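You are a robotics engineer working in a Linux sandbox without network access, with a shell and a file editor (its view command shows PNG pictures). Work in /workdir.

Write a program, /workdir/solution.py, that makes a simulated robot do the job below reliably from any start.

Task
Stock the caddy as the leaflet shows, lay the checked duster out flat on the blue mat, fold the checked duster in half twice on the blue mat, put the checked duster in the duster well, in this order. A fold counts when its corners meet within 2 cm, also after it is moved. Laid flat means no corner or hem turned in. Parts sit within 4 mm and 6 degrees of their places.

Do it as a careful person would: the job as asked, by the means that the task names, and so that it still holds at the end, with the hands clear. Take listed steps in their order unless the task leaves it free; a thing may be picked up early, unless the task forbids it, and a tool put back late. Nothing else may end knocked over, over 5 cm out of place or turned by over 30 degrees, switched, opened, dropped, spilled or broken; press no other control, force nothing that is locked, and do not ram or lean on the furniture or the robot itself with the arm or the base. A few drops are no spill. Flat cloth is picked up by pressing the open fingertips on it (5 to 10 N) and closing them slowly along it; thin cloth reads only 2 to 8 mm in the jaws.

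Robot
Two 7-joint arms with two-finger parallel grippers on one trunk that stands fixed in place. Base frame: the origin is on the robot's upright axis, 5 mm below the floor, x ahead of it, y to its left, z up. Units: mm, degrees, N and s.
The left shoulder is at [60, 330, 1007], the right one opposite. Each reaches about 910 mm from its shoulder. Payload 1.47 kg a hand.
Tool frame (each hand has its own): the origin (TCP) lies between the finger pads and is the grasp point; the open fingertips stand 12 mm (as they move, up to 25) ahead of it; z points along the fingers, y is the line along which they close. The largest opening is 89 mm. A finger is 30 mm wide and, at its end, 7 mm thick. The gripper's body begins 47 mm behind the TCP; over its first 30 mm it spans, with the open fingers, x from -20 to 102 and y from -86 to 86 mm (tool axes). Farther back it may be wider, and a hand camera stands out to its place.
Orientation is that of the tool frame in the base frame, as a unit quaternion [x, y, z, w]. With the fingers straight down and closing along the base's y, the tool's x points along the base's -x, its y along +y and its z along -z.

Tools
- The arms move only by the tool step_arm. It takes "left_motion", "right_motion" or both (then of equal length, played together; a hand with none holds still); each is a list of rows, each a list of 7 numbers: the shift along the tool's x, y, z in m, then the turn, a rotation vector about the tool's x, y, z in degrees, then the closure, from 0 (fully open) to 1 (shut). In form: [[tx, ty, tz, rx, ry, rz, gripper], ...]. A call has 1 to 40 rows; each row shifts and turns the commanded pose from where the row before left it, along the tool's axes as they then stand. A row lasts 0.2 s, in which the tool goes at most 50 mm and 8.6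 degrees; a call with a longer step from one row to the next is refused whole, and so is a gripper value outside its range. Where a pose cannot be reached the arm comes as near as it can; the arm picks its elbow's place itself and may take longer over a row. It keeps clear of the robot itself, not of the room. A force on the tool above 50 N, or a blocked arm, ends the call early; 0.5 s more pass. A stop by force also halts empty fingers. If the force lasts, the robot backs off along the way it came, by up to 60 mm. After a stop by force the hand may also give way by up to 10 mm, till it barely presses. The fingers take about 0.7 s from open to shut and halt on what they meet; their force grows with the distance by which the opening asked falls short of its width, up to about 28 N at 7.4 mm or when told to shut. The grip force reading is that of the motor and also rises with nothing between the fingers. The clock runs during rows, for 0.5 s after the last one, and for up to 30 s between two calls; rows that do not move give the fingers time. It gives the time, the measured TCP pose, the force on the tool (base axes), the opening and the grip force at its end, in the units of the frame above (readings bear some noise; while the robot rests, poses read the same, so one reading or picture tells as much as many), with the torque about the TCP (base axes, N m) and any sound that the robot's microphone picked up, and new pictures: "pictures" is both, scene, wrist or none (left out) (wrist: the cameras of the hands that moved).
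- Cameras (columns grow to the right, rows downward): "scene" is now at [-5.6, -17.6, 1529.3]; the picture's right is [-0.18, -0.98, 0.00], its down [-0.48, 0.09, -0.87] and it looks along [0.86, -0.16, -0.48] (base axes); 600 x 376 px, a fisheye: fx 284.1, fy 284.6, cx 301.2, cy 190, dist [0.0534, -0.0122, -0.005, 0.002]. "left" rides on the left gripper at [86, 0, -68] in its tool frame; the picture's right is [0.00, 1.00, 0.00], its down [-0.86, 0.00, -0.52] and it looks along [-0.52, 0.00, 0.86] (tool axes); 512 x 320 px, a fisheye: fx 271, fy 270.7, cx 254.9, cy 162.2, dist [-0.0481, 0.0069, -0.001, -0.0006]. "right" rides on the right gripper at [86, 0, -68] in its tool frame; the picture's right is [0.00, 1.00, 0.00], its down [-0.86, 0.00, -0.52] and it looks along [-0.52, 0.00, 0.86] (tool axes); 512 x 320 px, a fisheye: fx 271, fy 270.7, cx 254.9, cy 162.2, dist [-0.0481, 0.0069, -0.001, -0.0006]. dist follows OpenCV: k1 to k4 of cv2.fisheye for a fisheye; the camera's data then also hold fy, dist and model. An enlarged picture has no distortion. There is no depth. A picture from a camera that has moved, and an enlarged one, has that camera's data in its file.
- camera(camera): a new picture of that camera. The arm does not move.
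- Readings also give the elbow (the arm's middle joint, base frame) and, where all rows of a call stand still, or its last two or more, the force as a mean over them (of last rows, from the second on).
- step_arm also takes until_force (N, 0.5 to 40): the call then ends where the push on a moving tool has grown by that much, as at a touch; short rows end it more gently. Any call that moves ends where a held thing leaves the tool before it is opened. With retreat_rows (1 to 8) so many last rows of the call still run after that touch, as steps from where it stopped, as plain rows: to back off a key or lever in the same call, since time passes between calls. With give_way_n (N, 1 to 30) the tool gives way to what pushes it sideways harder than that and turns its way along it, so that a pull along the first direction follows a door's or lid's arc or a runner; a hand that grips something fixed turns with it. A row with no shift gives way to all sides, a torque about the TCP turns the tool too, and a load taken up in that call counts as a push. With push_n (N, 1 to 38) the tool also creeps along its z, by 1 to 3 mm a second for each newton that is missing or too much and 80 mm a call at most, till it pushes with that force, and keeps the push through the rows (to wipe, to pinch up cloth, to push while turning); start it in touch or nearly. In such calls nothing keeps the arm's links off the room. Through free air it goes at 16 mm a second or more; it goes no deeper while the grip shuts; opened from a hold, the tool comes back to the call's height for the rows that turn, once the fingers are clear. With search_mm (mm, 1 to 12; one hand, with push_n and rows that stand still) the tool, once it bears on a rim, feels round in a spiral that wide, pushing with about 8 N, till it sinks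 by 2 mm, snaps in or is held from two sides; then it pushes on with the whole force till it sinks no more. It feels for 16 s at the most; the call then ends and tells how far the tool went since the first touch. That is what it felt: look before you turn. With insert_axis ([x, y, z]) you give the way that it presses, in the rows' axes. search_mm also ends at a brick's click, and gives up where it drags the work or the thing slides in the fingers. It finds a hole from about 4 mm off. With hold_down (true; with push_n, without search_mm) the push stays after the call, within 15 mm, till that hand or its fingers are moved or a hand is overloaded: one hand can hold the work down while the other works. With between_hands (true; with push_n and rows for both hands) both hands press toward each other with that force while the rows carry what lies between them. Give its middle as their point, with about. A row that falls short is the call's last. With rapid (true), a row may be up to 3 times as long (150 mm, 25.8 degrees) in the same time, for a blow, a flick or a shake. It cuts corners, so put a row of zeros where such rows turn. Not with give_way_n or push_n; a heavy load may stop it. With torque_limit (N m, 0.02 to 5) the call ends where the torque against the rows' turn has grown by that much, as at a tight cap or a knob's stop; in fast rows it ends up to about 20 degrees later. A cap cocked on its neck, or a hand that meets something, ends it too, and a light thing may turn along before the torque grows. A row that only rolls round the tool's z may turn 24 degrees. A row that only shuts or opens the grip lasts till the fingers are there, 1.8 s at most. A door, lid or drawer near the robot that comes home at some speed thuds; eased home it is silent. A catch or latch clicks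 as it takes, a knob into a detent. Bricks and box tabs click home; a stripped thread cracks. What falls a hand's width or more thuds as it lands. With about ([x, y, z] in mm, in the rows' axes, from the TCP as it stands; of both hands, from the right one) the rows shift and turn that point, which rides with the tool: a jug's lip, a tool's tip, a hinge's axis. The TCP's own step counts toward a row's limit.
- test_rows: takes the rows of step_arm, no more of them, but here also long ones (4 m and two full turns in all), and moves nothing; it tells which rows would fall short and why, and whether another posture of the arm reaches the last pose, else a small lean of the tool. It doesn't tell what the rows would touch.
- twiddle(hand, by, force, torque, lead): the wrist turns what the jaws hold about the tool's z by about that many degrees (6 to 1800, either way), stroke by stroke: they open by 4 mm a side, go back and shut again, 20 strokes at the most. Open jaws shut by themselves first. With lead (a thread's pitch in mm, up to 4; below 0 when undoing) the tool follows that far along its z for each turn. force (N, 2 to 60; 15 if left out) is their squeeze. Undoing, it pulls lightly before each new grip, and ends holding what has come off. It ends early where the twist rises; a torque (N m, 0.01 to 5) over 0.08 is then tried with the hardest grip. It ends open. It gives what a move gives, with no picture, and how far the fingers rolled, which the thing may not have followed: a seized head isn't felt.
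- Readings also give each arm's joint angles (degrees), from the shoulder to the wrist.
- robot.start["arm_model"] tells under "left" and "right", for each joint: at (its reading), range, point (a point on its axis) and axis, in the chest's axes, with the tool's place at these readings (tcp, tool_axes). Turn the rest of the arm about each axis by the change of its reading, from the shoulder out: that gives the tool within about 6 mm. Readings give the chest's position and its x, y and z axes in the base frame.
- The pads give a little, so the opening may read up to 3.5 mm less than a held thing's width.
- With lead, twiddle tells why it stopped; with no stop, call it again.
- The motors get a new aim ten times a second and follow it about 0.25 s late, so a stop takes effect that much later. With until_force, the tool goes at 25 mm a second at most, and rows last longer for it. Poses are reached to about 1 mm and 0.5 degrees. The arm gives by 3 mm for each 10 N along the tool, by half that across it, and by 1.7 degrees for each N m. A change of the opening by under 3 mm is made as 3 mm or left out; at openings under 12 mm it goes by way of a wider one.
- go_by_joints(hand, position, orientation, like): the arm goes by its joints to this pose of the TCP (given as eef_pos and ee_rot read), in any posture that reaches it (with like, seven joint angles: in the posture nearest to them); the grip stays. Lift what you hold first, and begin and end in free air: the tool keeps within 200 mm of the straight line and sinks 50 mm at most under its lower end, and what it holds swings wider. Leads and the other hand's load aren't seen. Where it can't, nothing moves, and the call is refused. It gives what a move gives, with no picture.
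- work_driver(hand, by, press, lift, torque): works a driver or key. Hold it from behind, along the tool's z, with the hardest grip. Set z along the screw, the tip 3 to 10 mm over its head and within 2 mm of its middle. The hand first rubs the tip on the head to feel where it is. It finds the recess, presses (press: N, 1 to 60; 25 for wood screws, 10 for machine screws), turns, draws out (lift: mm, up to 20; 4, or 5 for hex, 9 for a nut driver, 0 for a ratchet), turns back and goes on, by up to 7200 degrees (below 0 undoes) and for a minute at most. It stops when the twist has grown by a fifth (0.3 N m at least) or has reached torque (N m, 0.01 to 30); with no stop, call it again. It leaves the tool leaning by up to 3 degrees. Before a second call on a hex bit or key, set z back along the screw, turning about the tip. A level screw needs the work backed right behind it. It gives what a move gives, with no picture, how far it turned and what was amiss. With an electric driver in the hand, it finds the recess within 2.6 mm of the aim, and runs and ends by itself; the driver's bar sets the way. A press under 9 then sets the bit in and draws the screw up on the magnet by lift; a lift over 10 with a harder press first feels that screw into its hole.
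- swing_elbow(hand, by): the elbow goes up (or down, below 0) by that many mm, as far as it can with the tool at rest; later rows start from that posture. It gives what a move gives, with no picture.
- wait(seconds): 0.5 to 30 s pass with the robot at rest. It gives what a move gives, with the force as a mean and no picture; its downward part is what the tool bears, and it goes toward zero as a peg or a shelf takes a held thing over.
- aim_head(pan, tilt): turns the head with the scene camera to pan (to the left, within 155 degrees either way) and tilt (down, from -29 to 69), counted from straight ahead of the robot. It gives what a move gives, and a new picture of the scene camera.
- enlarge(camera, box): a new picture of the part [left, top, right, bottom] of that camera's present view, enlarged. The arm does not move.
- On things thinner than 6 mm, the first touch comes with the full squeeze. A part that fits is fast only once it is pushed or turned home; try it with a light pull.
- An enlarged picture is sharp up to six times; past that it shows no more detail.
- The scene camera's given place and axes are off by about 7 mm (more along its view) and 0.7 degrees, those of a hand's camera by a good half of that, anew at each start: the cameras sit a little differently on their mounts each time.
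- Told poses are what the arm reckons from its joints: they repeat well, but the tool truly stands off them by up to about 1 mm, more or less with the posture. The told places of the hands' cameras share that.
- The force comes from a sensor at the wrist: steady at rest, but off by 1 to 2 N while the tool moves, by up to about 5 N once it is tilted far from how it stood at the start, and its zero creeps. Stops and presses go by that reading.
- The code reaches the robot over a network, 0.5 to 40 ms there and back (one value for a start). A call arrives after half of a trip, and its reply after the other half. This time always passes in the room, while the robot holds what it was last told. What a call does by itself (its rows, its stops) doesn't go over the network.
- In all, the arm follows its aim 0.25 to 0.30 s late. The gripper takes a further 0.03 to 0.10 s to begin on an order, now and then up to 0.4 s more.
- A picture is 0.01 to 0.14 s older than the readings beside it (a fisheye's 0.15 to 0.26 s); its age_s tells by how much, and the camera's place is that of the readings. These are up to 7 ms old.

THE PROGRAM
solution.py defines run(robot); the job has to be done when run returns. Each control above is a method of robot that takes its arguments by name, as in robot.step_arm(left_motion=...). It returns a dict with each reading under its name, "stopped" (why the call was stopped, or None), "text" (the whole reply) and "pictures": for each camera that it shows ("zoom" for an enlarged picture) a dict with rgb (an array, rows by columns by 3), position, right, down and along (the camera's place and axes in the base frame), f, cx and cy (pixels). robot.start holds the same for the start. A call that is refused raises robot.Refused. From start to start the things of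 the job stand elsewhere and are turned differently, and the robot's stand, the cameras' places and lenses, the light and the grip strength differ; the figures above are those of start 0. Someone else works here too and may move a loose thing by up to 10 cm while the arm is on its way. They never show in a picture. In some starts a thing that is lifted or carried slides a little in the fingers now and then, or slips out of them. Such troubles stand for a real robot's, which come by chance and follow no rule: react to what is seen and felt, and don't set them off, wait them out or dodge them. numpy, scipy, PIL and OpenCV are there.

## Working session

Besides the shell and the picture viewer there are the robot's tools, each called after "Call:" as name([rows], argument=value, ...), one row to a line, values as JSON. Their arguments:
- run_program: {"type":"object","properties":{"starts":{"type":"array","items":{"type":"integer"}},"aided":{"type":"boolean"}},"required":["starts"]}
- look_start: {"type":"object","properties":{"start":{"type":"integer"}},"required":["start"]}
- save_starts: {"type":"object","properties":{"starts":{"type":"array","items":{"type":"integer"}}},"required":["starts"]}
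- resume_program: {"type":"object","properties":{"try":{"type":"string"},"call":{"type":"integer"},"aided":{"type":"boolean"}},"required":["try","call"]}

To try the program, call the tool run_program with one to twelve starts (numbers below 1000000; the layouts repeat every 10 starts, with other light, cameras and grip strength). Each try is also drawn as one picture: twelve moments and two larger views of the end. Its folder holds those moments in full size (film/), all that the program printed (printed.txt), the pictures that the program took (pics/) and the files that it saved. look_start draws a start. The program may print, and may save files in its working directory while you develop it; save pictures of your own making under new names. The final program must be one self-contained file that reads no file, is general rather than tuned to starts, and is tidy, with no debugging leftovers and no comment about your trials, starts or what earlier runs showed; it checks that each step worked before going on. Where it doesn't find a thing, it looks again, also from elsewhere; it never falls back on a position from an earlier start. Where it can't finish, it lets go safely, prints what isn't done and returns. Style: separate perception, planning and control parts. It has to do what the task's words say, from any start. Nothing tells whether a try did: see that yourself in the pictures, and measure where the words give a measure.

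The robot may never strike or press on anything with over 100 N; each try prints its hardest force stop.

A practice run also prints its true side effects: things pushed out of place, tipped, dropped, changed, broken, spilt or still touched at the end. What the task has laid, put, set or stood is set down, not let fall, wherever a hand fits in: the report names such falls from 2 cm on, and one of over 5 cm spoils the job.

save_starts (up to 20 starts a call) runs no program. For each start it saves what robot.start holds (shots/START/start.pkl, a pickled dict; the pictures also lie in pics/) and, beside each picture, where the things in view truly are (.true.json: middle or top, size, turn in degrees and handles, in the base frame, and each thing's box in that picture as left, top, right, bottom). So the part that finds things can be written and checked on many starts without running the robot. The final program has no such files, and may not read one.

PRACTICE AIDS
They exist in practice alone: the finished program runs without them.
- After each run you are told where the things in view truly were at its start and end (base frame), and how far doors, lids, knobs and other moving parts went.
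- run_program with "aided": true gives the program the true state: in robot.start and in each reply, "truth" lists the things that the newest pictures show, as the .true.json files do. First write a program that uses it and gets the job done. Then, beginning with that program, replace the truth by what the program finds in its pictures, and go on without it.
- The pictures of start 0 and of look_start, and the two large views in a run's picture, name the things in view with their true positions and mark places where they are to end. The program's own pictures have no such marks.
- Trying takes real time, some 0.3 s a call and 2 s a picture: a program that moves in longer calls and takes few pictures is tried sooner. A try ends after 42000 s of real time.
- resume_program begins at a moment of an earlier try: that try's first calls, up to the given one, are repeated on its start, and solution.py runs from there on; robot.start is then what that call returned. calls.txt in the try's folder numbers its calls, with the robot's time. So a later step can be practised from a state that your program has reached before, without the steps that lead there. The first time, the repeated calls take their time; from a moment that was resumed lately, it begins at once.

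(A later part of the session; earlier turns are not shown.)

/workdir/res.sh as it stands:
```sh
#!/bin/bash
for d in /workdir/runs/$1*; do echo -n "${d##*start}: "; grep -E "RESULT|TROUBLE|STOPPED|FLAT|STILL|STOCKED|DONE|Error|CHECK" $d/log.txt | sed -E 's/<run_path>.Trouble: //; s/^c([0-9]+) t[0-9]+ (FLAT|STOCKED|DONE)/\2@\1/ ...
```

Call:
run_program(starts=[110,111,112,113,114,115,116,117,118,119,122,124], aided=true)

```text
start 110: the program ran to its end; ended at 897 s after 437 calls; force stops 0; side effects: none; picture: runs/104_start110/film.png
truly, at the start (base frame, mm): chalk carton middle [568.0, 447.0, 799.0], turned -89.0 degrees; chalk carton middle [570.0, 359.0, 799.0], turned -89.0 degrees; chalk carton middle [572.0, 271.0, 799.0], turned -89.0 degrees; chalk carton middle [574.0, 183.0, 799.0], turned -89.0 degrees; board rubber middle [586.0, -2.0, 774.0], turned 9.0 degrees; chalk holder middle [730.0, 17.0, 808.0], turned -89.0 degrees; checked duster middle [722.0, -270.0, 763.0], its own corners [[716.0, -217.0, 746.0], [643.0, -245.0, 762.0], [757.0, -409.0, 746.0], [777.0, -230.0, 748.0]], 25% lying open; blue mat top [723.0, -257.0, 745.0], turned -89.0 degrees; duster well top [747.0, 172.0, 761.0], turned -89.0 degrees
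truly, at the end (base frame, mm): chalk carton middle [767.0, 387.0, 804.0], turned -89.0 degrees; chalk carton middle [664.0, 384.0, 804.0], turned -89.0 degrees; chalk carton middle [819.0, 387.0, 804.0], turned -89.0 degrees; chalk carton middle [715.0, 385.0, 804.0], turned -89.0 degrees; board rubber middle [789.0, 310.0, 779.0], turned 91.0 degrees; chalk holder middle [676.0, 308.0, 815.0], turned -61.0 degrees; checked duster middle [776.0, 163.0, 769.0], its own corners [[839.0, 224.0, 767.0], [840.0, 218.0, 775.0], [845.0, 226.0, 762.0], [841.0, 228.0, 766.0]], 23% lying open; blue mat top [723.0, -257.0, 745.0], turned -89.0 degrees; duster well top [747.0, 172.0, 761.0], turned -89.0 degrees

start 111: the program ran to its end; ended at 1182 s after 587 calls; force stops 0; side effects: none; picture: runs/104_start111/film.png
truly, at the start (base frame, mm): chalk carton middle [597.0, 462.0, 785.0], turned -95.0 degrees; chalk carton middle [589.0, 375.0, 785.0], turned -95.0 degrees; chalk carton middle [581.0, 287.0, 785.0], turned -95.0 degrees; chalk carton middle [573.0, 200.0, 785.0], turned -95.0 degrees; board rubber middle [565.0, 11.0, 761.0], turned 162.0 degrees; chalk holder middle [710.0, 16.0, 795.0], turned -95.0 degrees; checked duster middle [660.0, -279.0, 747.0], its own corners [[650.0, -219.0, 733.0], [578.0, -249.0, 738.0], [689.0, -395.0, 733.0], [711.0, -234.0, 734.0]], 30% lying open; blue mat top [672.0, -255.0, 732.0], turned -95.0 degrees; duster well top [744.0, 169.0, 748.0], turned -95.0 degrees
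truly, at the end (base frame, mm): chalk carton middle [787.0, 381.0, 790.0], turned -95.0 degrees; chalk carton middle [684.0, 389.0, 790.0], turned -95.0 degrees; chalk carton middle [840.0, 375.0, 790.0], turned -95.0 degrees; chalk carton middle [736.0, 385.0, 790.0], turned -95.0 degrees; board rubber middle [801.0, 301.0, 766.0], turned -95.0 degrees; chalk holder middle [689.0, 311.0, 802.0], turned -80.0 degrees; checked duster middle [757.0, 163.0, 753.0], its own corners [[832.0, 218.0, 754.0], [827.0, 217.0, 749.0], [824.0, 219.0, 749.0], [843.0, 216.0, 749.0]], 24% lying open; blue mat top [672.0, -255.0, 732.0], turned -95.0 degrees; duster well top [744.0, 169.0, 748.0], turned -95.0 degrees

start 112: the program ran to its end; ended at 1015 s after 500 calls; force stops 0; side effects: none; picture: runs/104_start112/film.png
truly, at the start (base frame, mm): chalk carton middle [508.0, 498.0, 799.0], turned -104.0 degrees; chalk carton middle [542.0, 382.0, 799.0], turned -88.0 degrees; chalk carton middle [544.0, 294.0, 799.0], turned -88.0 degrees; chalk carton middle [547.0, 206.0, 799.0], turned -88.0 degrees; board rubber middle [548.0, -2.0, 773.0], turned -35.0 degrees; chalk holder middle [704.0, 40.0, 809.0], turned -88.0 degrees; checked duster middle [769.0, -246.0, 761.0], its own corners [[739.0, -202.0, 747.0], [676.0, -229.0, 758.0], [813.0, -377.0, 747.0], [809.0, -207.0, 748.0]], 30% lying open; blue mat top [699.0, -234.0, 746.0], turned -88.0 degrees; duster well top [720.0, 196.0, 762.0], turned -88.0 degrees; caddy kit board middle [670.0, 265.0, 763.0], turned -88.0 degrees; blackboard caddy middle [718.0, 267.0, 774.0], turned -88.0 degrees
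truly, at the end (base frame, mm): chalk carton middle [738.0, 411.0, 804.0], turned -88.0 degrees; chalk carton middle [634.0, 408.0, 804.0], turned -89.0 degrees; chalk carton middle [791.0, 412.0, 804.0], turned -88.0 degrees; chalk carton middle [686.0, 410.0, 804.0], turned -88.0 degrees; board rubber middle [761.0, 334.0, 780.0], turned -88.0 degrees; chalk holder middle [649.0, 331.0, 816.0], turned -58.0 degrees; checked duster middle [744.0, 187.0, 768.0], its own corners [[812.0, 256.0, 763.0], [814.0, 252.0, 764.0], [812.0, 257.0, 765.0], [802.0, 249.0, 768.0]], 24% lying open; blue mat top [699.0, -234.0, 746.0], turned -88.0 degrees; duster well top [720.0, 196.0, 762.0], turned -88.0 degrees

start 113: the program ran to its end; ended at 1387 s after 676 calls; force stops 0; side effects: none; picture: runs/104_start113/film.png
truly, at the start (base frame, mm): chalk carton middle [529.0, 475.0, 798.0], turned -88.0 degrees; chalk carton middle [532.0, 387.0, 798.0], turned -88.0 degrees; chalk carton middle [534.0, 299.0, 798.0], turned -88.0 degrees; chalk carton middle [537.0, 211.0, 798.0], turned -88.0 degrees; board rubber middle [542.0, 24.0, 774.0], turned 115.0 degrees; chalk holder middle [695.0, 46.0, 808.0], turned -88.0 degrees; checked duster middle [754.0, -223.0, 763.0], its own corners [[735.0, -167.0, 745.0], [668.0, -229.0, 761.0], [812.0, -297.0, 745.0], [815.0, -184.0, 745.0]], 24% lying open; blue mat top [691.0, -228.0, 745.0], turned -88.0 degrees; duster well top [711.0, 202.0, 761.0], turned -88.0 degrees; caddy kit board middle [660.0, 271.0, 762.0], turned -88.0 degrees; blackboard caddy middle [708.0, 273.0, 773.0], turned -88.0 degrees
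truly, at the end (base frame, mm): chalk carton middle [728.0, 417.0, 803.0], turned -88.0 degrees; chalk carton middle [624.0, 414.0, 803.0], turned -88.0 degrees; chalk carton middle [779.0, 418.0, 803.0], turned -88.0 degrees; chalk carton middle [675.0, 415.0, 803.0], turned -89.0 degrees; board rubber middle [751.0, 340.0, 779.0], turned 92.0 degrees; chalk holder middle [638.0, 337.0, 815.0], turned -60.0 degrees; checked duster middle [731.0, 189.0, 767.0], its own corners [[795.0, 257.0, 770.0], [791.0, 267.0, 775.0], [797.0, 266.0, 761.0], [777.0, 253.0, 780.0]], 26% lying open; blue mat top [691.0, -228.0, 745.0], turned -88.0 degrees; duster well top [711.0, 202.0, 761.0], turned -88.0 degrees

start 114: the program ran to its end; ended at 1422 s after 686 calls; force stops 0; side effects: none; picture: runs/104_start114/film.png
truly, at the start (base frame, mm): chalk carton middle [520.0, 564.0, 801.0], turned 79.0 degrees; chalk carton middle [561.0, 451.0, 801.0], turned -90.0 degrees; chalk carton middle [553.0, 174.0, 801.0], turned 165.0 degrees; chalk carton middle [562.0, 275.0, 801.0], turned -90.0 degrees; board rubber middle [626.0, 75.0, 776.0], turned 177.0 degrees; chalk holder middle [716.0, 105.0, 810.0], turned -90.0 degrees; checked duster middle [763.0, -196.0, 764.0], its own corners [[747.0, -144.0, 748.0], [671.0, -176.0, 763.0], [808.0, -312.0, 748.0], [799.0, -149.0, 753.0]], 29% lying open; blue mat top [705.0, -169.0, 747.0], turned -90.0 degrees; duster well top [735.0, 260.0, 763.0], turned -90.0 degrees; caddy kit board middle [687.0, 331.0, 765.0], turned -90.0 degrees
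truly, at the end (base frame, mm): chalk carton middle [759.0, 474.0, 806.0], turned 91.0 degrees; chalk carton middle [655.0, 474.0, 806.0], turned -90.0 degrees; chalk carton middle [811.0, 474.0, 806.0], turned -89.0 degrees; chalk carton middle [707.0, 474.0, 806.0], turned -90.0 degrees; board rubber middle [781.0, 398.0, 781.0], turned -90.0 degrees; chalk holder middle [667.0, 397.0, 817.0], turned -75.0 degrees; checked duster middle [757.0, 247.0, 770.0], its own corners [[822.0, 316.0, 766.0], [823.0, 316.0, 771.0], [825.0, 320.0, 769.0], [826.0, 318.0, 768.0]], 25% lying open; blue mat top [705.0, -169.0, 747.0], turned -90.0 degrees; duster well top [736.0, 260.0, 763.0], turned -90.0 degrees

start 115: the program ran to its end; ended at 838 s after 406 calls; force stops 0; side effects: none; picture: runs/104_start115/film.png
truly, at the start (base frame, mm): chalk carton middle [503.0, 570.0, 793.0], turned -85.0 degrees; chalk carton middle [510.0, 482.0, 793.0], turned -85.0 degrees; chalk carton middle [518.0, 395.0, 793.0], turned -85.0 degrees; chalk carton middle [525.0, 307.0, 793.0], turned -85.0 degrees; board rubber middle [534.0, 188.0, 768.0], turned 5.0 degrees; chalk holder middle [691.0, 150.0, 802.0], turned -85.0 degrees; checked duster middle [763.0, -131.0, 754.0], its own corners [[708.0, -100.0, 740.0], [682.0, -174.0, 755.0], [863.0, -171.0, 740.0], [773.0, -61.0, 740.0]], 29% lying open; blue mat top [700.0, -124.0, 739.0], turned -85.0 degrees; duster well top [698.0, 306.0, 755.0], turned -85.0 degrees; caddy kit board middle [645.0, 373.0, 757.0], turned -85.0 degrees
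truly, at the end (base frame, mm): chalk carton middle [705.0, 521.0, 798.0], turned -85.0 degrees; chalk carton middle [601.0, 512.0, 798.0], turned -86.0 degrees; chalk carton middle [756.0, 526.0, 798.0], turned -85.0 degrees; chalk carton middle [654.0, 517.0, 798.0], turned -86.0 degrees; board rubber middle [732.0, 446.0, 773.0], turned 95.0 degrees; chalk holder middle [619.0, 437.0, 809.0], turned -71.0 degrees; checked duster middle [718.0, 296.0, 762.0], its own corners [[778.0, 371.0, 756.0], [765.0, 374.0, 765.0], [780.0, 374.0, 764.0], [775.0, 358.0, 763.0]], 26% lying open; blue mat top [700.0, -124.0, 739.0], turned -85.0 degrees; duster well top [698.0, 306.0, 755.0], turned -85.0 degrees; blackboard caddy middle [693.0, 377.0, 768.0], turned -85.0 degrees; caddy kit board middle [645.0, 373.0, 757.0], turned -85.0 degrees

start 116: the program ran to its end; ended at 1395 s after 690 calls; force stops 0; side effects: none; picture: runs/104_start116/film.png
truly, at the start (base frame, mm): chalk carton middle [547.0, 401.0, 787.0], turned -88.0 degrees; chalk carton middle [550.0, 313.0, 787.0], turned -88.0 degrees; chalk carton middle [553.0, 225.0, 787.0], turned -88.0 degrees; chalk carton middle [556.0, 137.0, 787.0], turned -88.0 degrees; board rubber middle [547.0, 33.0, 762.0], turned -35.0 degrees; chalk holder middle [715.0, -28.0, 796.0], turned -88.0 degrees; checked duster middle [699.0, -289.0, 749.0], its own corners [[682.0, -230.0, 734.0], [615.0, -273.0, 743.0], [727.0, -416.0, 734.0], [758.0, -246.0, 736.0]], 30% lying open; blue mat top [711.0, -302.0, 733.0], turned -88.0 degrees; duster well top [730.0, 128.0, 749.0], turned -88.0 degrees
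truly, at the end (base frame, mm): chalk carton middle [747.0, 343.0, 792.0], turned -88.0 degrees; chalk carton middle [643.0, 339.0, 792.0], turned -88.0 degrees; chalk carton middle [799.0, 343.0, 792.0], turned -88.0 degrees; chalk carton middle [695.0, 341.0, 792.0], turned -88.0 degrees; board rubber middle [770.0, 266.0, 767.0], turned -88.0 degrees; chalk holder middle [657.0, 262.0, 803.0], turned -74.0 degrees; checked duster middle [759.0, 118.0, 756.0], its own corners [[821.0, 190.0, 760.0], [813.0, 189.0, 757.0], [815.0, 188.0, 759.0], [811.0, 188.0, 764.0]], 26% lying open; blue mat top [711.0, -302.0, 733.0], turned -88.0 degrees; duster well top [730.0, 128.0, 749.0], turned -88.0 degrees

start 117: the program ran to its end; ended at 812 s after 401 calls; force stops 0; side effects: none; picture: runs/104_start117/film.png
truly, at the start (base frame, mm): chalk carton middle [525.0, 593.0, 785.0], turned -86.0 degrees; chalk carton middle [531.0, 505.0, 785.0], turned -86.0 degrees; chalk carton middle [538.0, 418.0, 785.0], turned -86.0 degrees; chalk carton middle [557.0, 206.0, 785.0], turned 16.0 degrees; board rubber middle [623.0, 126.0, 758.0], turned 132.0 degrees; chalk holder middle [710.0, 172.0, 795.0], turned -86.0 degrees; checked duster middle [705.0, -111.0, 749.0], its own corners [[679.0, -59.0, 733.0], [618.0, -80.0, 740.0], [744.0, -180.0, 733.0], [738.0, -51.0, 739.0]], 26% lying open; blue mat top [719.0, -102.0, 732.0], turned -86.0 degrees; duster well top [719.0, 328.0, 748.0], turned -86.0 degrees; caddy kit board middle [665.0, 395.0, 749.0], turned -86.0 degrees; blackboard caddy middle [713.0, 399.0, 760.0], turned -86.0 degrees
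truly, at the end (base frame, mm): chalk carton middle [726.0, 544.0, 790.0], turned -85.0 degrees; chalk carton middle [623.0, 536.0, 790.0], turned -85.0 degrees; chalk carton middle [778.0, 548.0, 790.0], turned -86.0 degrees; chalk carton middle [674.0, 540.0, 790.0], turned 94.0 degrees; board rubber middle [752.0, 469.0, 766.0], turned 94.0 degrees; chalk holder middle [640.0, 459.0, 802.0], turned -55.0 degrees; checked duster middle [733.0, 315.0, 754.0], its own corners [[804.0, 380.0, 749.0], [801.0, 381.0, 751.0], [805.0, 385.0, 752.0], [798.0, 387.0, 753.0]], 23% lying open; blue mat top [719.0, -102.0, 732.0], turned -86.0 degrees; duster well top [719.0, 328.0, 748.0], turned -86.0 degrees; blackboard caddy middle [713.0, 399.0, 760.0], turned -86.0 degrees; caddy kit board middle [665.0, 395.0, 749.0], turned -86.0 degrees

start 118: the program ran to its end; ended at 1594 s after 747 calls; force stops 0; side effects: none; picture: runs/104_start118/film.png
truly, at the start (base frame, mm): chalk carton middle [549.0, 411.0, 797.0], turned -90.0 degrees; chalk carton middle [549.0, 323.0, 797.0], turned -90.0 degrees; chalk carton middle [548.0, 235.0, 797.0], turned -90.0 degrees; chalk carton middle [617.0, -106.0, 756.0], turned -18.0 degrees; board rubber middle [535.0, 66.0, 773.0], turned -162.0 degrees; chalk holder middle [699.0, -24.0, 807.0], turned -90.0 degrees; checked duster middle [716.0, -341.0, 760.0], its own corners [[682.0, -305.0, 744.0], [632.0, -352.0, 758.0], [804.0, -436.0, 744.0], [738.0, -284.0, 747.0]], 26% lying open; blue mat top [684.0, -298.0, 744.0], turned -90.0 degrees; duster well top [720.0, 131.0, 760.0], turned -90.0 degrees
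truly, at the end (base frame, mm): chalk carton middle [746.0, 345.0, 802.0], turned -90.0 degrees; chalk carton middle [642.0, 346.0, 802.0], turned -90.0 degrees; chalk carton middle [798.0, 345.0, 802.0], turned -91.0 degrees; chalk carton middle [693.0, 346.0, 802.0], turned 90.0 degrees; board rubber middle [766.0, 268.0, 778.0], turned 90.0 degrees; chalk holder middle [653.0, 268.0, 814.0], turned -61.0 degrees; checked duster middle [742.0, 117.0, 764.0], its own corners [[806.0, 189.0, 761.0], [806.0, 190.0, 765.0], [811.0, 189.0, 765.0], [801.0, 180.0, 775.0]], 25% lying open; blue mat top [684.0, -298.0, 744.0], turned -90.0 degrees; duster well top [720.0, 131.0, 760.0], turned -90.0 degrees

start 119: the program ran to its end; ended at 1199 s after 604 calls; force stops 0; side effects: none; picture: runs/104_start119/film.png
truly, at the start (base frame, mm): chalk carton middle [485.0, 726.0, 747.0], turned 35.0 degrees; chalk carton middle [528.0, 544.0, 789.0], turned -86.0 degrees; chalk carton middle [535.0, 456.0, 789.0], turned -86.0 degrees; chalk carton middle [541.0, 368.0, 789.0], turned -86.0 degrees; board rubber middle [581.0, 165.0, 762.0], turned 116.0 degrees; chalk holder middle [707.0, 210.0, 798.0], turned -86.0 degrees; checked duster middle [790.0, -103.0, 752.0], its own corners [[773.0, -45.0, 736.0], [697.0, -81.0, 742.0], [850.0, -187.0, 736.0], [838.0, -42.0, 736.0]], 30% lying open; blue mat top [714.0, -64.0, 735.0], turned -86.0 degrees; duster well top [715.0, 366.0, 751.0], turned -86.0 degrees
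truly, at the end (base frame, mm): chalk carton middle [722.0, 582.0, 794.0], turned -86.0 degrees; chalk carton middle [619.0, 573.0, 794.0], turned -86.0 degrees; chalk carton middle [775.0, 585.0, 794.0], turned -86.0 degrees; chalk carton middle [671.0, 577.0, 794.0], turned -86.0 degrees; board rubber middle [749.0, 506.0, 769.0], turned 94.0 degrees; chalk holder middle [637.0, 498.0, 805.0], turned -56.0 degrees; checked duster middle [736.0, 354.0, 757.0], its own corners [[806.0, 423.0, 754.0], [806.0, 420.0, 753.0], [803.0, 424.0, 752.0], [805.0, 420.0, 756.0]], 25% lying open; blue mat top [714.0, -64.0, 735.0], turned -86.0 degrees; duster well top [715.0, 366.0, 751.0], turned -86.0 degrees; blackboard caddy middle [709.0, 437.0, 764.0], turned -86.0 degrees; caddy kit board middle [662.0, 434.0, 753.0], turned -86.0 degrees

start 122: the program ran to its end; ended at 1076 s after 510 calls; force stops 0; side effects: none; picture: runs/104_start122/film.png
truly, at the start (base frame, mm): chalk carton middle [508.0, 498.0, 799.0], turned -104.0 degrees; chalk carton middle [542.0, 382.0, 799.0], turned -88.0 degrees; chalk carton middle [544.0, 294.0, 799.0], turned -88.0 degrees; chalk carton middle [547.0, 206.0, 799.0], turned -88.0 degrees; board rubber middle [548.0, -2.0, 773.0], turned -35.0 degrees; chalk holder middle [704.0, 40.0, 809.0], turned -88.0 degrees; checked duster middle [769.0, -246.0, 761.0], its own corners [[739.0, -202.0, 747.0], [676.0, -229.0, 758.0], [813.0, -377.0, 747.0], [809.0, -207.0, 748.0]], 30% lying open; blue mat top [699.0, -234.0, 746.0], turned -88.0 degrees; duster well top [720.0, 196.0, 762.0], turned -88.0 degrees
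truly, at the end (base frame, mm): chalk carton middle [738.0, 411.0, 804.0], turned -89.0 degrees; chalk carton middle [634.0, 409.0, 804.0], turned -87.0 degrees; chalk carton middle [790.0, 412.0, 804.0], turned -88.0 degrees; chalk carton middle [686.0, 409.0, 804.0], turned -88.0 degrees; board rubber middle [761.0, 335.0, 780.0], turned -88.0 degrees; chalk holder middle [648.0, 331.0, 816.0], turned -59.0 degrees; checked duster middle [740.0, 185.0, 767.0], its own corners [[804.0, 259.0, 768.0], [808.0, 255.0, 765.0], [809.0, 254.0, 763.0], [803.0, 257.0, 769.0]], 25% lying open; blue mat top [699.0, -234.0, 746.0], turned -88.0 degrees; duster well top [720.0, 196.0, 762.0], turned -88.0 degrees

start 124: the program ran to its end; ended at 802 s after 390 calls; force stops 0; side effects: none; picture: runs/104_start124/film.png
truly, at the start (base frame, mm): chalk carton middle [520.0, 564.0, 801.0], turned 79.0 degrees; chalk carton middle [562.0, 450.0, 801.0], turned -90.0 degrees; chalk carton middle [553.0, 174.0, 801.0], turned 165.0 degrees; chalk carton middle [562.0, 274.0, 801.0], turned -90.0 degrees; board rubber middle [627.0, 75.0, 776.0], turned 177.0 degrees; chalk holder middle [716.0, 105.0, 810.0], turned -90.0 degrees; checked duster middle [763.0, -196.0, 764.0], its own corners [[747.0, -145.0, 748.0], [671.0, -176.0, 763.0], [807.0, -312.0, 748.0], [799.0, -149.0, 753.0]], 29% lying open; blue mat top [704.0, -169.0, 747.0], turned -90.0 degrees; duster well top [736.0, 260.0, 763.0], turned -90.0 degrees; caddy kit board middle [687.0, 331.0, 765.0], turned -90.0 degrees; blackboard caddy middle [735.0, 331.0, 776.0], turned -90.0 degrees
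truly, at the end (base frame, mm): chalk carton middle [759.0, 475.0, 806.0], turned 90.0 degrees; chalk carton middle [655.0, 474.0, 806.0], turned -89.0 degrees; chalk carton middle [811.0, 475.0, 806.0], turned -90.0 degrees; chalk carton middle [707.0, 474.0, 806.0], turned -90.0 degrees; board rubber middle [780.0, 397.0, 781.0], turned -89.0 degrees; chalk holder middle [667.0, 397.0, 817.0], turned -75.0 degrees; checked duster middle [759.0, 249.0, 767.0], its own corners [[828.0, 309.0, 766.0], [835.0, 313.0, 764.0], [829.0, 317.0, 769.0], [830.0, 313.0, 765.0]], 26% lying open; blue mat top [704.0, -169.0, 747.0], turned -90.0 degrees; duster well top [736.0, 260.0, 763.0], turned -90.0 degrees
```

```bash
cd /workdir; ./res.sh 104 | cut -c1-400; python3 tmp/rl.py 104; grep -h CHECK runs/104*/log.txt
```

```text
110: STOCKED@133 FLAT@275 F1=12 T=13 F2=20 c396 CHECK 0.90 8 5 P=14 WELL=16 DONE@437 
111: STOCKED@125 c165 ! the duster slipped out of the fingers FLAT@424 F1=10 T=10 F2=10 c546 CHECK 0.10 9 -1 P=18 WELL=19 DONE@587 
112: STOCKED@128 FLAT@337 F1=7 T=8 F2=13 c459 CHECK 0.60 11 3 P=13 WELL=13 DONE@500 
113: STOCKED@123 FLAT@514 F1=19 T=19 F2=28 c636 CHECK 0.70 2 2 P=28 WELL=30 DONE@676 
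114: STOCKED@132 c290 ! the duster has been moved FLAT@522 F1=9 T=8 F2=10 c644 CHECK 0.10 0 0 P=10 WELL=6 DONE@686 
115: STOCKED@124 FLAT@243 F1=18 T=18 F2=16 c364 CHECK 0.20 2 2 P=18 WELL=19 DONE@406 
116: c42 STOP (left hand): it sank and bears again, or is hel c65 STOP (left hand): it sank and bears again, or is hel c105 STOP (left hand): it sank and bears again, or is he STOCKED@143 FLAT@527 F1=17 T=16 F2=7 c648 CHECK 0.60 7 2 P=8 WELL=11 DONE@690 
117: STOCKED@124 FLAT@238 F1=14 T=15 F2=11 c359 CHECK 0.20 0 0 P=12 WELL=10 DONE@401 
118: c68 ! the yellow carton is not between the fingers STOCKED@172 FLAT@585 F1=13 T=14 F2=18 c707 CHECK 0.30 2 -2 P=16 WELL=17 DONE@747 
119: STOCKED@148 c366 ! the duster has been moved FLAT@441 F1=11 T=11 F2=11 c562 CHECK 0.30 2 0 P=11 WELL=6 DONE@604 
122: STOCKED@143 FLAT@348 F1=4 T=4 F2=12 c470 CHECK 0.40 4 -1 P=9 WELL=9 DONE@510 
124: STOCKED@127 FLAT@225 F1=13 T=13 F2=11 c348 CHECK -0.30 3 1 P=12 WELL=9 DONE@390 
110 F1 1,-4 3,5 |turn 0,-1 -1,6 |fold -1,1 8,-15 |aim -8,1,10 |stow 1,-3,0 -3,3,-3 0,-3,2 |end 2,-4,4 6,-1,-8 -6,-3,7 16.0
111 F1 -2,-2 -4,7 |turn 1,-1 0,4 |fold 2,-2 6,-12 |aim -4,4,3 |stow 1,1,-1 0,5,0 6,0,2 |end 2,-3,0 0,11,-5 1,12,2 19.0
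112 F1 -4,5 6,1 |turn 0,-1 1,1 |fold 0,1 5,-4 |aim -4,-2,4 |stow 0,-2,1 -5,11,0 3,-5,0 |end -4,2,1 8,10,-3 -1,-6,3 13.0
113 F1 5,-6 11,1 |turn 0,-2 -4,5 |fold -2,1 -2,6 |aim -10,-6,10 |stow -1,0,3 -3,3,0 -1,-2,-2 |end 2,-6,14 2,18,-10 -10,-9,7 30.0
114 F1 3,5 7,-5 |turn 0,-1 -1,0 |fold -1,1 -1,3 |aim 0,7,2 |stow -1,-1,1 0,3,-1 0,-6,1 |end 2,4,2 4,2,-2 1,0,3 6.0
115 F1 -16,3 3,5 |turn 1,-2 -1,1 |fold 2,-1 3,-1 |aim 3,7,7 |stow 3,-4,1 -5,7,1 3,-8,1 |end -12,-5,7 -2,15,-1 10,-3,5 19.0
116 F1 -6,-6 -1,-12 |turn 1,0 2,1 |fold 2,5 2,7 |aim -1,-3,4 |stow 2,-2,-1 -3,5,0 2,-3,0 |end 0,-8,-3 -1,4,-5 -1,-4,3 11.0
117 F1 -4,-8 0,3 |turn 1,-1 -2,1 |fold 3,3 6,-6 |aim 0,7,1 |stow 1,3,0 -5,10,0 6,-8,2 |end 1,-3,2 -2,7,-1 6,-1,2 10.0
118 F1 0,4 4,5 |turn 1,-1 1,6 |fold 0,1 3,-2 |aim -4,5,8 |stow 0,-4,2 1,1,1 -1,-5,0 |end 1,0,4 9,10,-10 -5,0,7 17.0
119 F1 -4,4 -3,1 |turn 1,-1 1,0 |fold 2,2 6,-4 |aim 0,6,2 |stow -3,-2,0 -1,4,-1 -1,-5,0 |end -4,3,1 3,1,-2 -1,1,2 6.0
122 F1 3,-3 1,-4 |turn 0,0 -2,1 |fold 0,0 1,-3 |aim 3,-3,6 |stow -2,2,0 0,6,-1 0,-3,2 |end 1,-1,2 2,1,-1 4,-5,4 9.0
124 F1 -1,-2 -9,5 |turn 0,-1 -1,3 |fold -2,-1 8,-2 |aim 2,5,0 |stow -1,2,0 -1,0,-1 2,-4,0 |end -4,-2,1 -4,6,-5 4,3,1 9.0
F1 [[-1.6, -1.9, 3.0], [2.0, 2.1, 5.5]] +- [[5.4, 4.6, 5.0], [5.2, 5.2, 5.2]]
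turn [[0.5, -1.0, 0.0], [-0.9, 1.1, 0.0]] +- [[0.5, 0.6, 0.4], [1.6, 2.2, 2.9]]
fold [[0.0, 1.0, -1.0], [4.1, -2.5, -6.5]] +- [[1.6, 1.9, 3.4], [3.0, 6.2, 10.0]]
aim [[-0.5, 4.4, 3.5]] +- [[4.1, 4.4, 3.1]]
turn2 [[0.0, 0.0, 0.0], [-1.0, 1.0, -0.5], [0.2, 0.2, -0.8]] +- [[0.8, 1.8, 1.4], [1.3, 2.2, 1.2], [1.4, 2.4, 1.4]]
stow [[0.0, -1.5, 0.0], [-2.0, 4.3, 0.0], [1.1, -4.4, 0.8]] +- [[1.6, 2.3, 1.1], [2.0, 3.0, 1.0], [2.2, 2.3, 1.0]]
end [[1.0, -2.5, 2.0], [1.9, 6.5, -4.0], [0.1, -1.8, 3.0]] +- [[4.1, 3.5, 4.1], [3.9, 5.8, 3.2], [5.3, 5.1, 2.0]]
c396 t812 CHECK 0.90 8 5
c546 t1102 CHECK 0.10 9 -1
c459 t935 CHECK 0.60 11 3
c636 t1310 CHECK 0.70 2 2
c644 t1342 CHECK 0.10 0 0
c364 t755 CHECK 0.20 2 2
c648 t1315 CHECK 0.60 7 2
c359 t729 CHECK 0.20 0 0
c707 t1514 CHECK 0.30 2 -2
c562 t1116 CHECK 0.30 2 0
c470 t997 CHECK 0.40 4 -1
c348 t720 CHECK -0.30 3 1
```

```bash
cd /workdir; cp -r src src_104; cat src/p1_base.py src/p3_see.py
```

```text
"""Stock a blackboard caddy, then spread, fold and stow the checked duster.

Lengths are in mm and angles in degrees, in the robot's base frame unless said otherwise.
The file has five parts: models of the things, perception, planning, control and the job.
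"""
import contextlib
import functools
import itertools
from dataclasses import dataclass, replace

import cv2
import numpy as np
from scipy import ndimage
from scipy.spatial.transform import Rotation

# ======================================================================================
# Geometry and models of the things
# ======================================================================================

UP = np.array([0.0, 0.0, 1.0])
HANDS = ("left", "right")


class Trouble(Exception):
    """A step did not work out as planned."""


def vec(*values):
    return np.array(values, float)


def norm(v):
    return np.linalg.norm(v, axis=-1)


def unit(v):
    v = np.asarray(v, float)
    return v / np.maximum(norm(v), 1e-9)[..., None]


def wrap(angle, period=360.0):
    return (angle + period / 2) % period - period / 2


def heading(v):
    return float(np.degrees(np.arctan2(v[1], v[0])))


def toward(angle):
    """The level unit vector with this heading."""
    return vec(np.cos(np.radians(angle)), np.sin(np.radians(angle)), 0)


def at_height(point, z):
    return vec(point[0], point[1], z)


def turn(rotvec):
    return cv2.Rodrigues(np.radians(np.asarray(rotvec, float)))[0]


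def turn_z(angle):
    return turn([0, 0, angle])


def angle_between(a, b):
    """The angle between two rotation matrices."""
    return float(np.degrees(np.arccos(np.clip((np.trace(a.T @ b) - 1) / 2, -1, 1))))


class Pose:
    """A rigid frame: origin p and axes R (columns). Calling it maps points out of the frame."""

    def __init__(self, p=(0, 0, 0), R=None):
        self.p = np.array(p, float)
        self.R = np.eye(3) if R is None else np.array(R, float)

    def __call__(self, points):
        return np.asarray(points, float) @ self.R.T + self.p

    def __mul__(self, other):
        return Pose(self(other.p), self.R @ other.R)

    def local(self, points):
        return (np.asarray(points, float) - self.p) @ self.R

    def inverse(self):
        return Pose(-self.p @ self.R, self.R.T)

    def shifted(self, shift):
        return Pose(self.p + shift, self.R)

    def nudged(self, change):
        """This frame after a shift and a turn (six numbers) along its own axes."""
        return self * Pose(change[:3], turn(change[3:]))

    def slid(self, change):
        """This frame after a shift along the base's axes and a turn about the vertical."""
        return Pose(self.p + change[:3], turn_z(change[3]) @ self.R)

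    @property
    def yaw(self):
        return heading(self.R[:, 0])


@dataclass
class Box:
    pose: Pose
    size: np.ndarray
    kind: str = ""

    @staticmethod
    def spanning(xs, ys, zs, kind=""):
        span = np.array([xs, ys, zs], float)
        return Box(Pose(span.mean(1)), np.ptp(span, axis=1), kind)

    def placed(self, frame):
        return Box(frame * self.pose, self.size, self.kind)

    def corners(self):
        return self.pose(np.array(list(itertools.product((-0.5, 0.5), repeat=3))) * self.size)

    def distance(self, points):
        """Signed distance of points from the surface, negative inside."""
        out = np.abs(self.pose.local(points)) - self.size / 2
        return norm(np.maximum(out, 0)) + np.minimum(out.max(-1), 0)

    def hit(self, origin, rays):
        """How far each ray runs before it enters the box; infinite where it misses."""
        start, way = self.pose.local(origin), rays @ self.pose.R
        way = np.where(np.abs(way) < 1e-9, 1e-9, way)
        a, b = (-self.size / 2 - start) / way, (self.size / 2 - start) / way
        enter, leave = np.minimum(a, b).max(-1), np.maximum(a, b).min(-1)
        return np.where((enter < leave) & (enter > 0), enter, np.inf)

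    def edge_points(self, spacing):
        """Points along the twelve edges, and the edges' directions there."""
        points, directions = [], []
        for axis in range(3):
            count = max(1, int(self.size[axis] / spacing))
            for signs in itertools.product((-0.5, 0.5), repeat=2):
                row = np.tile(np.insert(signs, axis, 0.0), (count, 1))
                row[:, axis] = (np.arange(count) + 1) / (count + 1) - 0.5
                points.append(row * self.size)
                directions.append(np.tile(self.pose.R[:, axis], (count, 1)))
        return self.pose(np.vstack(points)), np.vstack(directions)

    def face_points(self, spacing):
        """Points spread over the six faces, and the outward directions there."""
        points, normals = [], []
        for axis, side in itertools.product(range(3), (-1, 1)):
            spans = [np.linspace(-s / 2, s / 2, 2 * max(int(s / spacing), 1) + 1)[1::2] for s in self.size]
            spans[axis] = [side * self.size[axis] / 2]
            points.append(np.array(list(itertools.product(*spans))))
            normals.append(np.tile(side * self.pose.R[:, axis], (len(points[-1]), 1)))
        return self.pose(np.vstack(points)), np.vstack(normals)


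@dataclass
class Rim:
    """A level rectangle that shows as an edge: its inside (sign 1) or outside (-1) has the mark."""
    centre: tuple
    size: tuple
    mark: str
    sign: int = 1
    leeway: float = 0.03
    sides: tuple = ((0, -1), (1, -1), (1, 1), (0, 1))

    def points(self):
        """Points along the sides, and the outward directions there."""
        points, outward = [], []
        for axis, side in self.sides:
            length = self.size[1 - axis]
            row = np.zeros((int(1.5 * np.sqrt(length)), 3))
            row[:, axis] = side * self.size[axis] / 2
            row[:, 1 - axis] = np.linspace(-1, 1, len(row)) * (length / 2 - 5)
            points.append(row + self.centre)
            outward.append(np.tile(side * np.eye(3)[axis], (len(row), 1)))
        return np.vstack(points), np.vstack(outward)


@dataclass
class Model:
    """A thing that lies level: its boxes, how much each of their colours tells, and its rims."""
    boxes: list
    weights: dict
    rims: list


def walls(centre, inner, thickness, height, kind):
    """The four walls round a rectangular pocket."""
    (x, y), a, b, t = centre, inner[0] / 2, inner[1] / 2, thickness
    return ([Box.spanning((x + s * a, x + s * (a + t)), (y - b - t, y + b + t), (0, height), kind) for s in (-1, 1)]
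            + [Box.spanning((x - a, x + a), (y + s * b, y + s * (b + t)), (0, height), kind) for s in (-1, 1)])


# ======================================================================================
# Perception: pictures, edges and model fitting
# ======================================================================================

def told_pose(picture):
    axes = np.array([picture["right"], picture["down"], picture["along"]], float).T
    return Pose(picture["position"], Rotation.from_matrix(axes).as_matrix())


def fisheye_pixel(lens, local):
    """Where a point in the camera's frame shows in its whole (fisheye) picture."""
    off_axis = np.arctan2(norm(local[:2]), local[2])
    radius = lens["f"] * off_axis * np.polyval([*lens.get("dist", [])[::-1], 1], off_axis ** 2)
    return vec(lens["cx"], lens["cy"]) + radius * unit(local[:2])


class View:
    """An enlarged (pinhole) picture with its camera's pose, corrected for the mounting error."""

    def __init__(self, picture, mount=np.zeros(6), white=np.ones(3), screens=()):
        self.raw = picture["rgb"].astype(np.float32)
        self.told = told_pose(picture)
        self.f, self.centre = picture["f"], vec(picture["cx"], picture["cy"])
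        self.screens = list(screens)
        self.correct(mount)
        self.balance(white)

    def correct(self, mount):
        self.pose = self.told.nudged(mount)

    def balance(self, white):
        self.rgb = self.raw / np.asarray(white, np.float32)
        hsv = cv2.cvtColor(cv2.GaussianBlur(self.rgb, (0, 0), 0.8), cv2.COLOR_RGB2HSV)
        self.hue, self.saturation, self.value = cv2.split(hsv)
        self.likenesses = {}

    def project(self, points):
        local = self.pose.local(points)
        return self.centre + self.f * local[..., :2] / np.maximum(local[..., 2:], 1.0)

    def rays(self, pixels):
        flat = (np.asarray(pixels, float) - self.centre) / self.f
        return unit(np.concatenate([flat, np.ones_like(flat[..., :1])], -1) @ self.pose.R.T)

    def on_level(self, pixels, z):
        """Where the rays through these pixels meet the level z."""
        rays = self.rays(pixels)
        return self.pose.p + rays * ((z - self.pose.p[2]) / np.minimum(rays[..., 2:], -1e-3))

    def within(self, pixels, margin=3):
        limit = vec(*self.raw.shape[1::-1]) - 1 - margin
        return np.all((pixels > margin) & (pixels < limit), -1)

    def scale_at(self, points):
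        """Pixels per mm."""
        return self.f / np.maximum(self.pose.local(points)[..., 2], 1.0)

    def sees(self, points, boxes=()):
        """Which points lie in the picture, hidden neither by the boxes nor by the hands."""
        offset = points - self.pose.p
        rays, reach = unit(offset), norm(offset)
        seen = self.within(self.project(points))
        for box in [*boxes, *self.screens]:
            seen &= box.hit(self.pose.p, rays) > reach - 0.5
        return seen

    def plan(self, image, frame, half, step):
        """The image drawn onto the x-y plane of frame: rows run along x and columns along y."""
        shape = (2 * np.asarray(half) / step).astype(int) + 1
        basis = np.column_stack([frame.R[:, 1] * step, frame.R[:, 0] * step,
                                 frame([-half[0], -half[1], 0]) - self.pose.p])
        lens = np.array([[self.f, 0, self.centre[0]], [0, self.f, self.centre[1]], [0, 0, 1]])
        return cv2.warpPerspective(np.asarray(image, np.float32), lens @ self.pose.R.T @ basis,
                                   (int(shape[1]), int(shape[0])), flags=cv2.INTER_LINEAR | cv2.WARP_INVERSE_MAP)

    def likeness(self, colour):
        """How well each pixel matches a named colour, from 0 to 1."""
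        if colour not in self.likenesses:
            hue, spread, low, high = COLOURS[colour]
            fit = np.minimum.reduce([(spread - np.abs(wrap(self.hue - hue))) / 6, (self.saturation - low) / 0.06,
                                     (high - self.saturation) / 0.06, (self.value - 8) / 6])
            self.likenesses[colour] = np.clip(0.5 + fit, 0, 1).astype(np.float32)
        return self.likenesses[colour]


def sample(image, pixels):
    """Interpolated values of an image at pixel positions of any shape."""
    pixels = np.asarray(pixels, np.float32)
    flat = pixels.reshape(-1, 2)
    padded = np.zeros((len(flat) // 1024 + 1, 1024, 2), np.float32)
    padded.reshape(-1, 2)[:len(flat)] = flat
    values = cv2.remap(image, padded, None, cv2.INTER_LINEAR, borderMode=cv2.BORDER_REPLICATE)
    return values.reshape(-1, *image.shape[2:])[:len(flat)].reshape(pixels.shape[:-1] + image.shape[2:])


def white_point(view):
    """The camera's colour cast, taken from the bright, nearly grey surfaces in view."""
    pixels = cv2.GaussianBlur(view.raw, (0, 0), 2).reshape(-1, 3)
    darkest = pixels.min(1)
    grey = (darkest > 0.62 * pixels.max(1)) & (pixels.max(1) < 250)
    if grey.sum() < 500:
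        return np.ones(3)
    bright = pixels[grey & (darkest > 0.7 * np.percentile(darkest[grey], 98))]
    return np.median(bright / bright.mean(1, keepdims=True), axis=0)


def edge_normals(view, points, directions):
    pixels = view.project(points)
    along = unit(view.project(points + directions) - pixels)
    return pixels, np.stack([-along[:, 1], along[:, 0]], -1)


def find_edges(view, pixels, normals, reach, inside=None, leeway=0.0):
    """Searches up to reach pixels along each normal for a colour step; gives its place and contrast.

    With inside, a likeness picture, steps count by how far that likeness falls along the normal, plus leeway.
    """
    if len(pixels) == 0:
        return pixels, np.zeros(0)
    steps = np.arange(-np.ceil(reach) - 2, np.ceil(reach) + 2.1, 0.5)
    line = pixels[:, None] + steps[None, :, None] * normals[:, None]
    side = normals[:, None, ::-1] * [1, -1]
    profile = np.mean([sample(view.rgb, line + k * side) for k in (-2, -1, 0, 1, 2)], axis=0)
    slope = 2 * norm(ndimage.gaussian_filter1d(profile, 1.4, axis=1, order=1, mode="nearest"))
    peak = (slope >= np.roll(slope, 1, 1)) & (slope > np.roll(slope, -1, 1)) & (np.abs(steps) <= reach)
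    score = np.sqrt(slope) * peak * np.exp(-0.7 * (steps / reach) ** 2)
    if inside is not None:
        like = sample(inside, line)
        score *= np.clip(np.roll(like, 4, 1) - np.roll(like, -4, 1), 0.0, 0.5) + leeway
    rows, best = np.arange(len(pixels)), np.clip(score.argmax(1), 1, len(steps) - 2)
    before, at, after = (slope[rows, best + k] for k in (-1, 0, 1))
    offset = steps[best] + np.clip(0.25 * (before - after) / np.minimum(before - 2 * at + after, -1e-6), -0.5, 0.5)
    contrast = (score[rows, best] > 0) * at / (norm(profile[rows, best]) + 40)
    return pixels + offset[:, None] * normals, contrast


def solve(residuals, start, prior, scale, rounds=3):
    """Robust Gauss-Newton steps; each parameter is held near zero with its prior deviation."""
    x, hold = np.array(start, float), 1 / np.asarray(prior, float) ** 2
    for _ in range(rounds):
        r = residuals(x)
        slopes = np.stack([(residuals(x + 0.01 * e) - r) / 0.01 for e in np.eye(len(x))], -1)
        weighted = slopes.T / (1 + (r / scale) ** 2) ** 2
        x -= np.linalg.solve(weighted @ slopes + np.diag(hold), weighted @ r + hold * x)
    return x


class Outline:
    """Where the rims of a model were found in a view."""

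    def __init__(self, view, frame, rims, reach, others=()):
        parts, self.expected = [], 0
        for rim in rims:
            points, outward = rim.points()
            seen = view.sees(frame(points), others)
            points, outward = points[seen], outward[seen]
            pixels, normals = edge_normals(view, frame(points), np.cross(outward, UP) @ frame.R.T)
            normals *= np.sign(np.sum(normals * (view.project(frame(points + outward)) - pixels), -1))[:, None]
            inside = np.log(view.value + 10) if rim.mark == "bright" else view.likeness(rim.mark)
            found, contrast = find_edges(view, pixels, normals * rim.sign, reach, inside, rim.leeway)
            parts.append([part[contrast > 0.025] for part in (points, found, normals)])
            self.expected += len(points)
        self.view = view
        self.points, self.found, self.normals = map(np.vstack, zip(*parts))

    def misses(self, frame):
        return np.sum((self.view.project(frame(self.points)) - self.found) * self.normals, -1)

    def support(self, frame):
        """The share of the expected border that lies where the model puts it."""
        return float(np.sum(np.abs(self.misses(frame)) < 1.2)) / max(self.expected, 30)


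def model_template(boxes, weights, ray, step):
    """How the boxes look along ray, drawn onto their frame's x-y plane: the borders of each weighted colour."""
    shadows = [(box.corners() - np.outer(box.corners()[:, 2], ray / ray[2]))[:, :2] for box in boxes]
    low, high = np.vstack(shadows).min(0) - 18, np.vstack(shadows).max(0) + 18
    owner = np.full(((high - low) / step).astype(int), -1, np.int16)
    for k in sorted(range(len(boxes)), key=lambda k: (boxes[k].pose.p[2] > 0, -boxes[k].pose.p @ ray)):
        cv2.fillConvexPoly(owner, cv2.convexHull((16 * (shadows[k] - low)[:, ::-1] / step).astype(np.int32)), k, shift=4)
    kinds = np.array([box.kind for box in boxes] + ["ground"])[owner]
    layers = np.dstack([(kinds == colour) * np.float32(weight) for colour, weight in weights.items()])
    return (layers - ndimage.gaussian_filter(layers, (3, 3, 0))) * (kinds != "")[..., None], low


def match_model(view, model, around, half, heights, yaws):
    """The level frame near around at which the model best matches the view's patches of colour."""
    step, best = 3.0, (-np.inf, None)
    template, low = model_template(model.boxes, model.weights, -around.local(view.pose.p), step)
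    patches = np.dstack([2 * view.likeness(colour) - 1 for colour in model.weights])
    for height, yaw in itertools.product(heights, yaws):
        frame = around.slid(vec(0, 0, height, yaw))
        scores = cv2.matchTemplate(view.plan(patches, frame, half, step), template, cv2.TM_CCORR)
        _, score, _, (column, row) = cv2.minMaxLoc(scores)
        if score > best[0]:
            best = score, frame * Pose([row * step - half[0] - low[0], column * step - half[1] - low[1], 0])
    return best[1]


def fit_model(view, frame, rims, reaches, prior=(30, 30, 30, 5), others=()):
    """Refines a level frame on one view's edges; gives it with its support."""
    change = np.zeros(4)
    for reach in reaches:
        outline = Outline(view, frame.slid(change), rims, reach, others)
        change = solve(lambda x: outline.misses(frame.slid(x)), change, prior, reach / 1.5)
    return frame.slid(change), outline.support(frame.slid(change))


def locate_model(view, model, around, heights, yaws):
    """A model's frame as one view puts it: matched by colour, then fitted to the edges from several starts."""
    guess = match_model(view, model, around, (290, 360), heights, yaws)
    fits = []
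    for shift in itertools.product((0, -5, 5), repeat=2):
        fits.append(fit_model(view, guess.slid(vec(*shift, 0, 0)), model.rims, (5, 3, 2) if any(shift) else (8, 5, 3, 2)))
        if fits[-1][1] > 0.85:
            break
    return max(fits, key=lambda fit: fit[1])


def fit_sights(views, models, seen_frames, frames, frame_prior):
    """Fits a camera's mounting error and a common shift of the frames; gives both, and their support.

    Each view shows a model that is presumed at its frame, and that this view alone puts at its seen frame.
    """
    def misses(x, outlines):
        for view in views:
            view.correct(x[:6])
        return np.concatenate([o.misses(frame.slid(x[6:])) for o, frame in zip(outlines, frames) if o])

    alone = [Outline(view, seen, model.rims, 2) for view, seen, model in zip(views, seen_frames, models)]
    prior, results = (*MOUNT_DEVIATION, *frame_prior), []
    for doubted in (None, *alone):
        x, outlines = np.zeros(10), [None if outline is doubted else outline for outline in alone]
        for scale in (100, 8, 3):
            x = solve(lambda y: misses(y, outlines), x, prior, scale)
        for reach in (4, 3, 2, 2):
            misses(x, outlines)
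            outlines = [Outline(v, frame.slid(x[6:]), m.rims, reach) for v, frame, m in zip(views, frames, models)]
            x = solve(lambda y: misses(y, outlines), x, prior, reach - 0.5)
        misses(x, outlines)
        results.append((x[:6], x[6:], min(o.support(frame.slid(x[6:])) for o, frame in zip(outlines, frames))))
        if results[-1][2] > 0.85:
            break
    return max(results, key=lambda result: result[2])


def calibrate(views, model, around, height_range):
    """A hand camera's mounting error, a model's frame and the support for both, from views in several postures."""
    fits = [locate_model(view, model, around, range(-height_range, height_range + 1, 8), (-2, 0, 2)) for view in views]
    best = max(fits, key=lambda fit: fit[1])[0]
    frame = best if height_range else Pose([*best.p[:2], around.p[2]], best.R)
    mount, change, support = fit_sights(views, [model] * len(views), [seen for seen, _ in fits], [frame] * len(views),
                                        (30, 30, height_range + 0.05, 5))
    return mount, frame.slid(change), support


def fit_mount(views, models, frames):
    """A camera's mounting error and its support, from views of models at known frames."""
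    seen = [locate_model(*sight, (-12, 0, 12), (-1, 0, 1))[0] for sight in zip(views, models, frames)]
    mount, _, support = fit_sights(views, models, seen, frames, (0.01,) * 4)
    return mount, support
```

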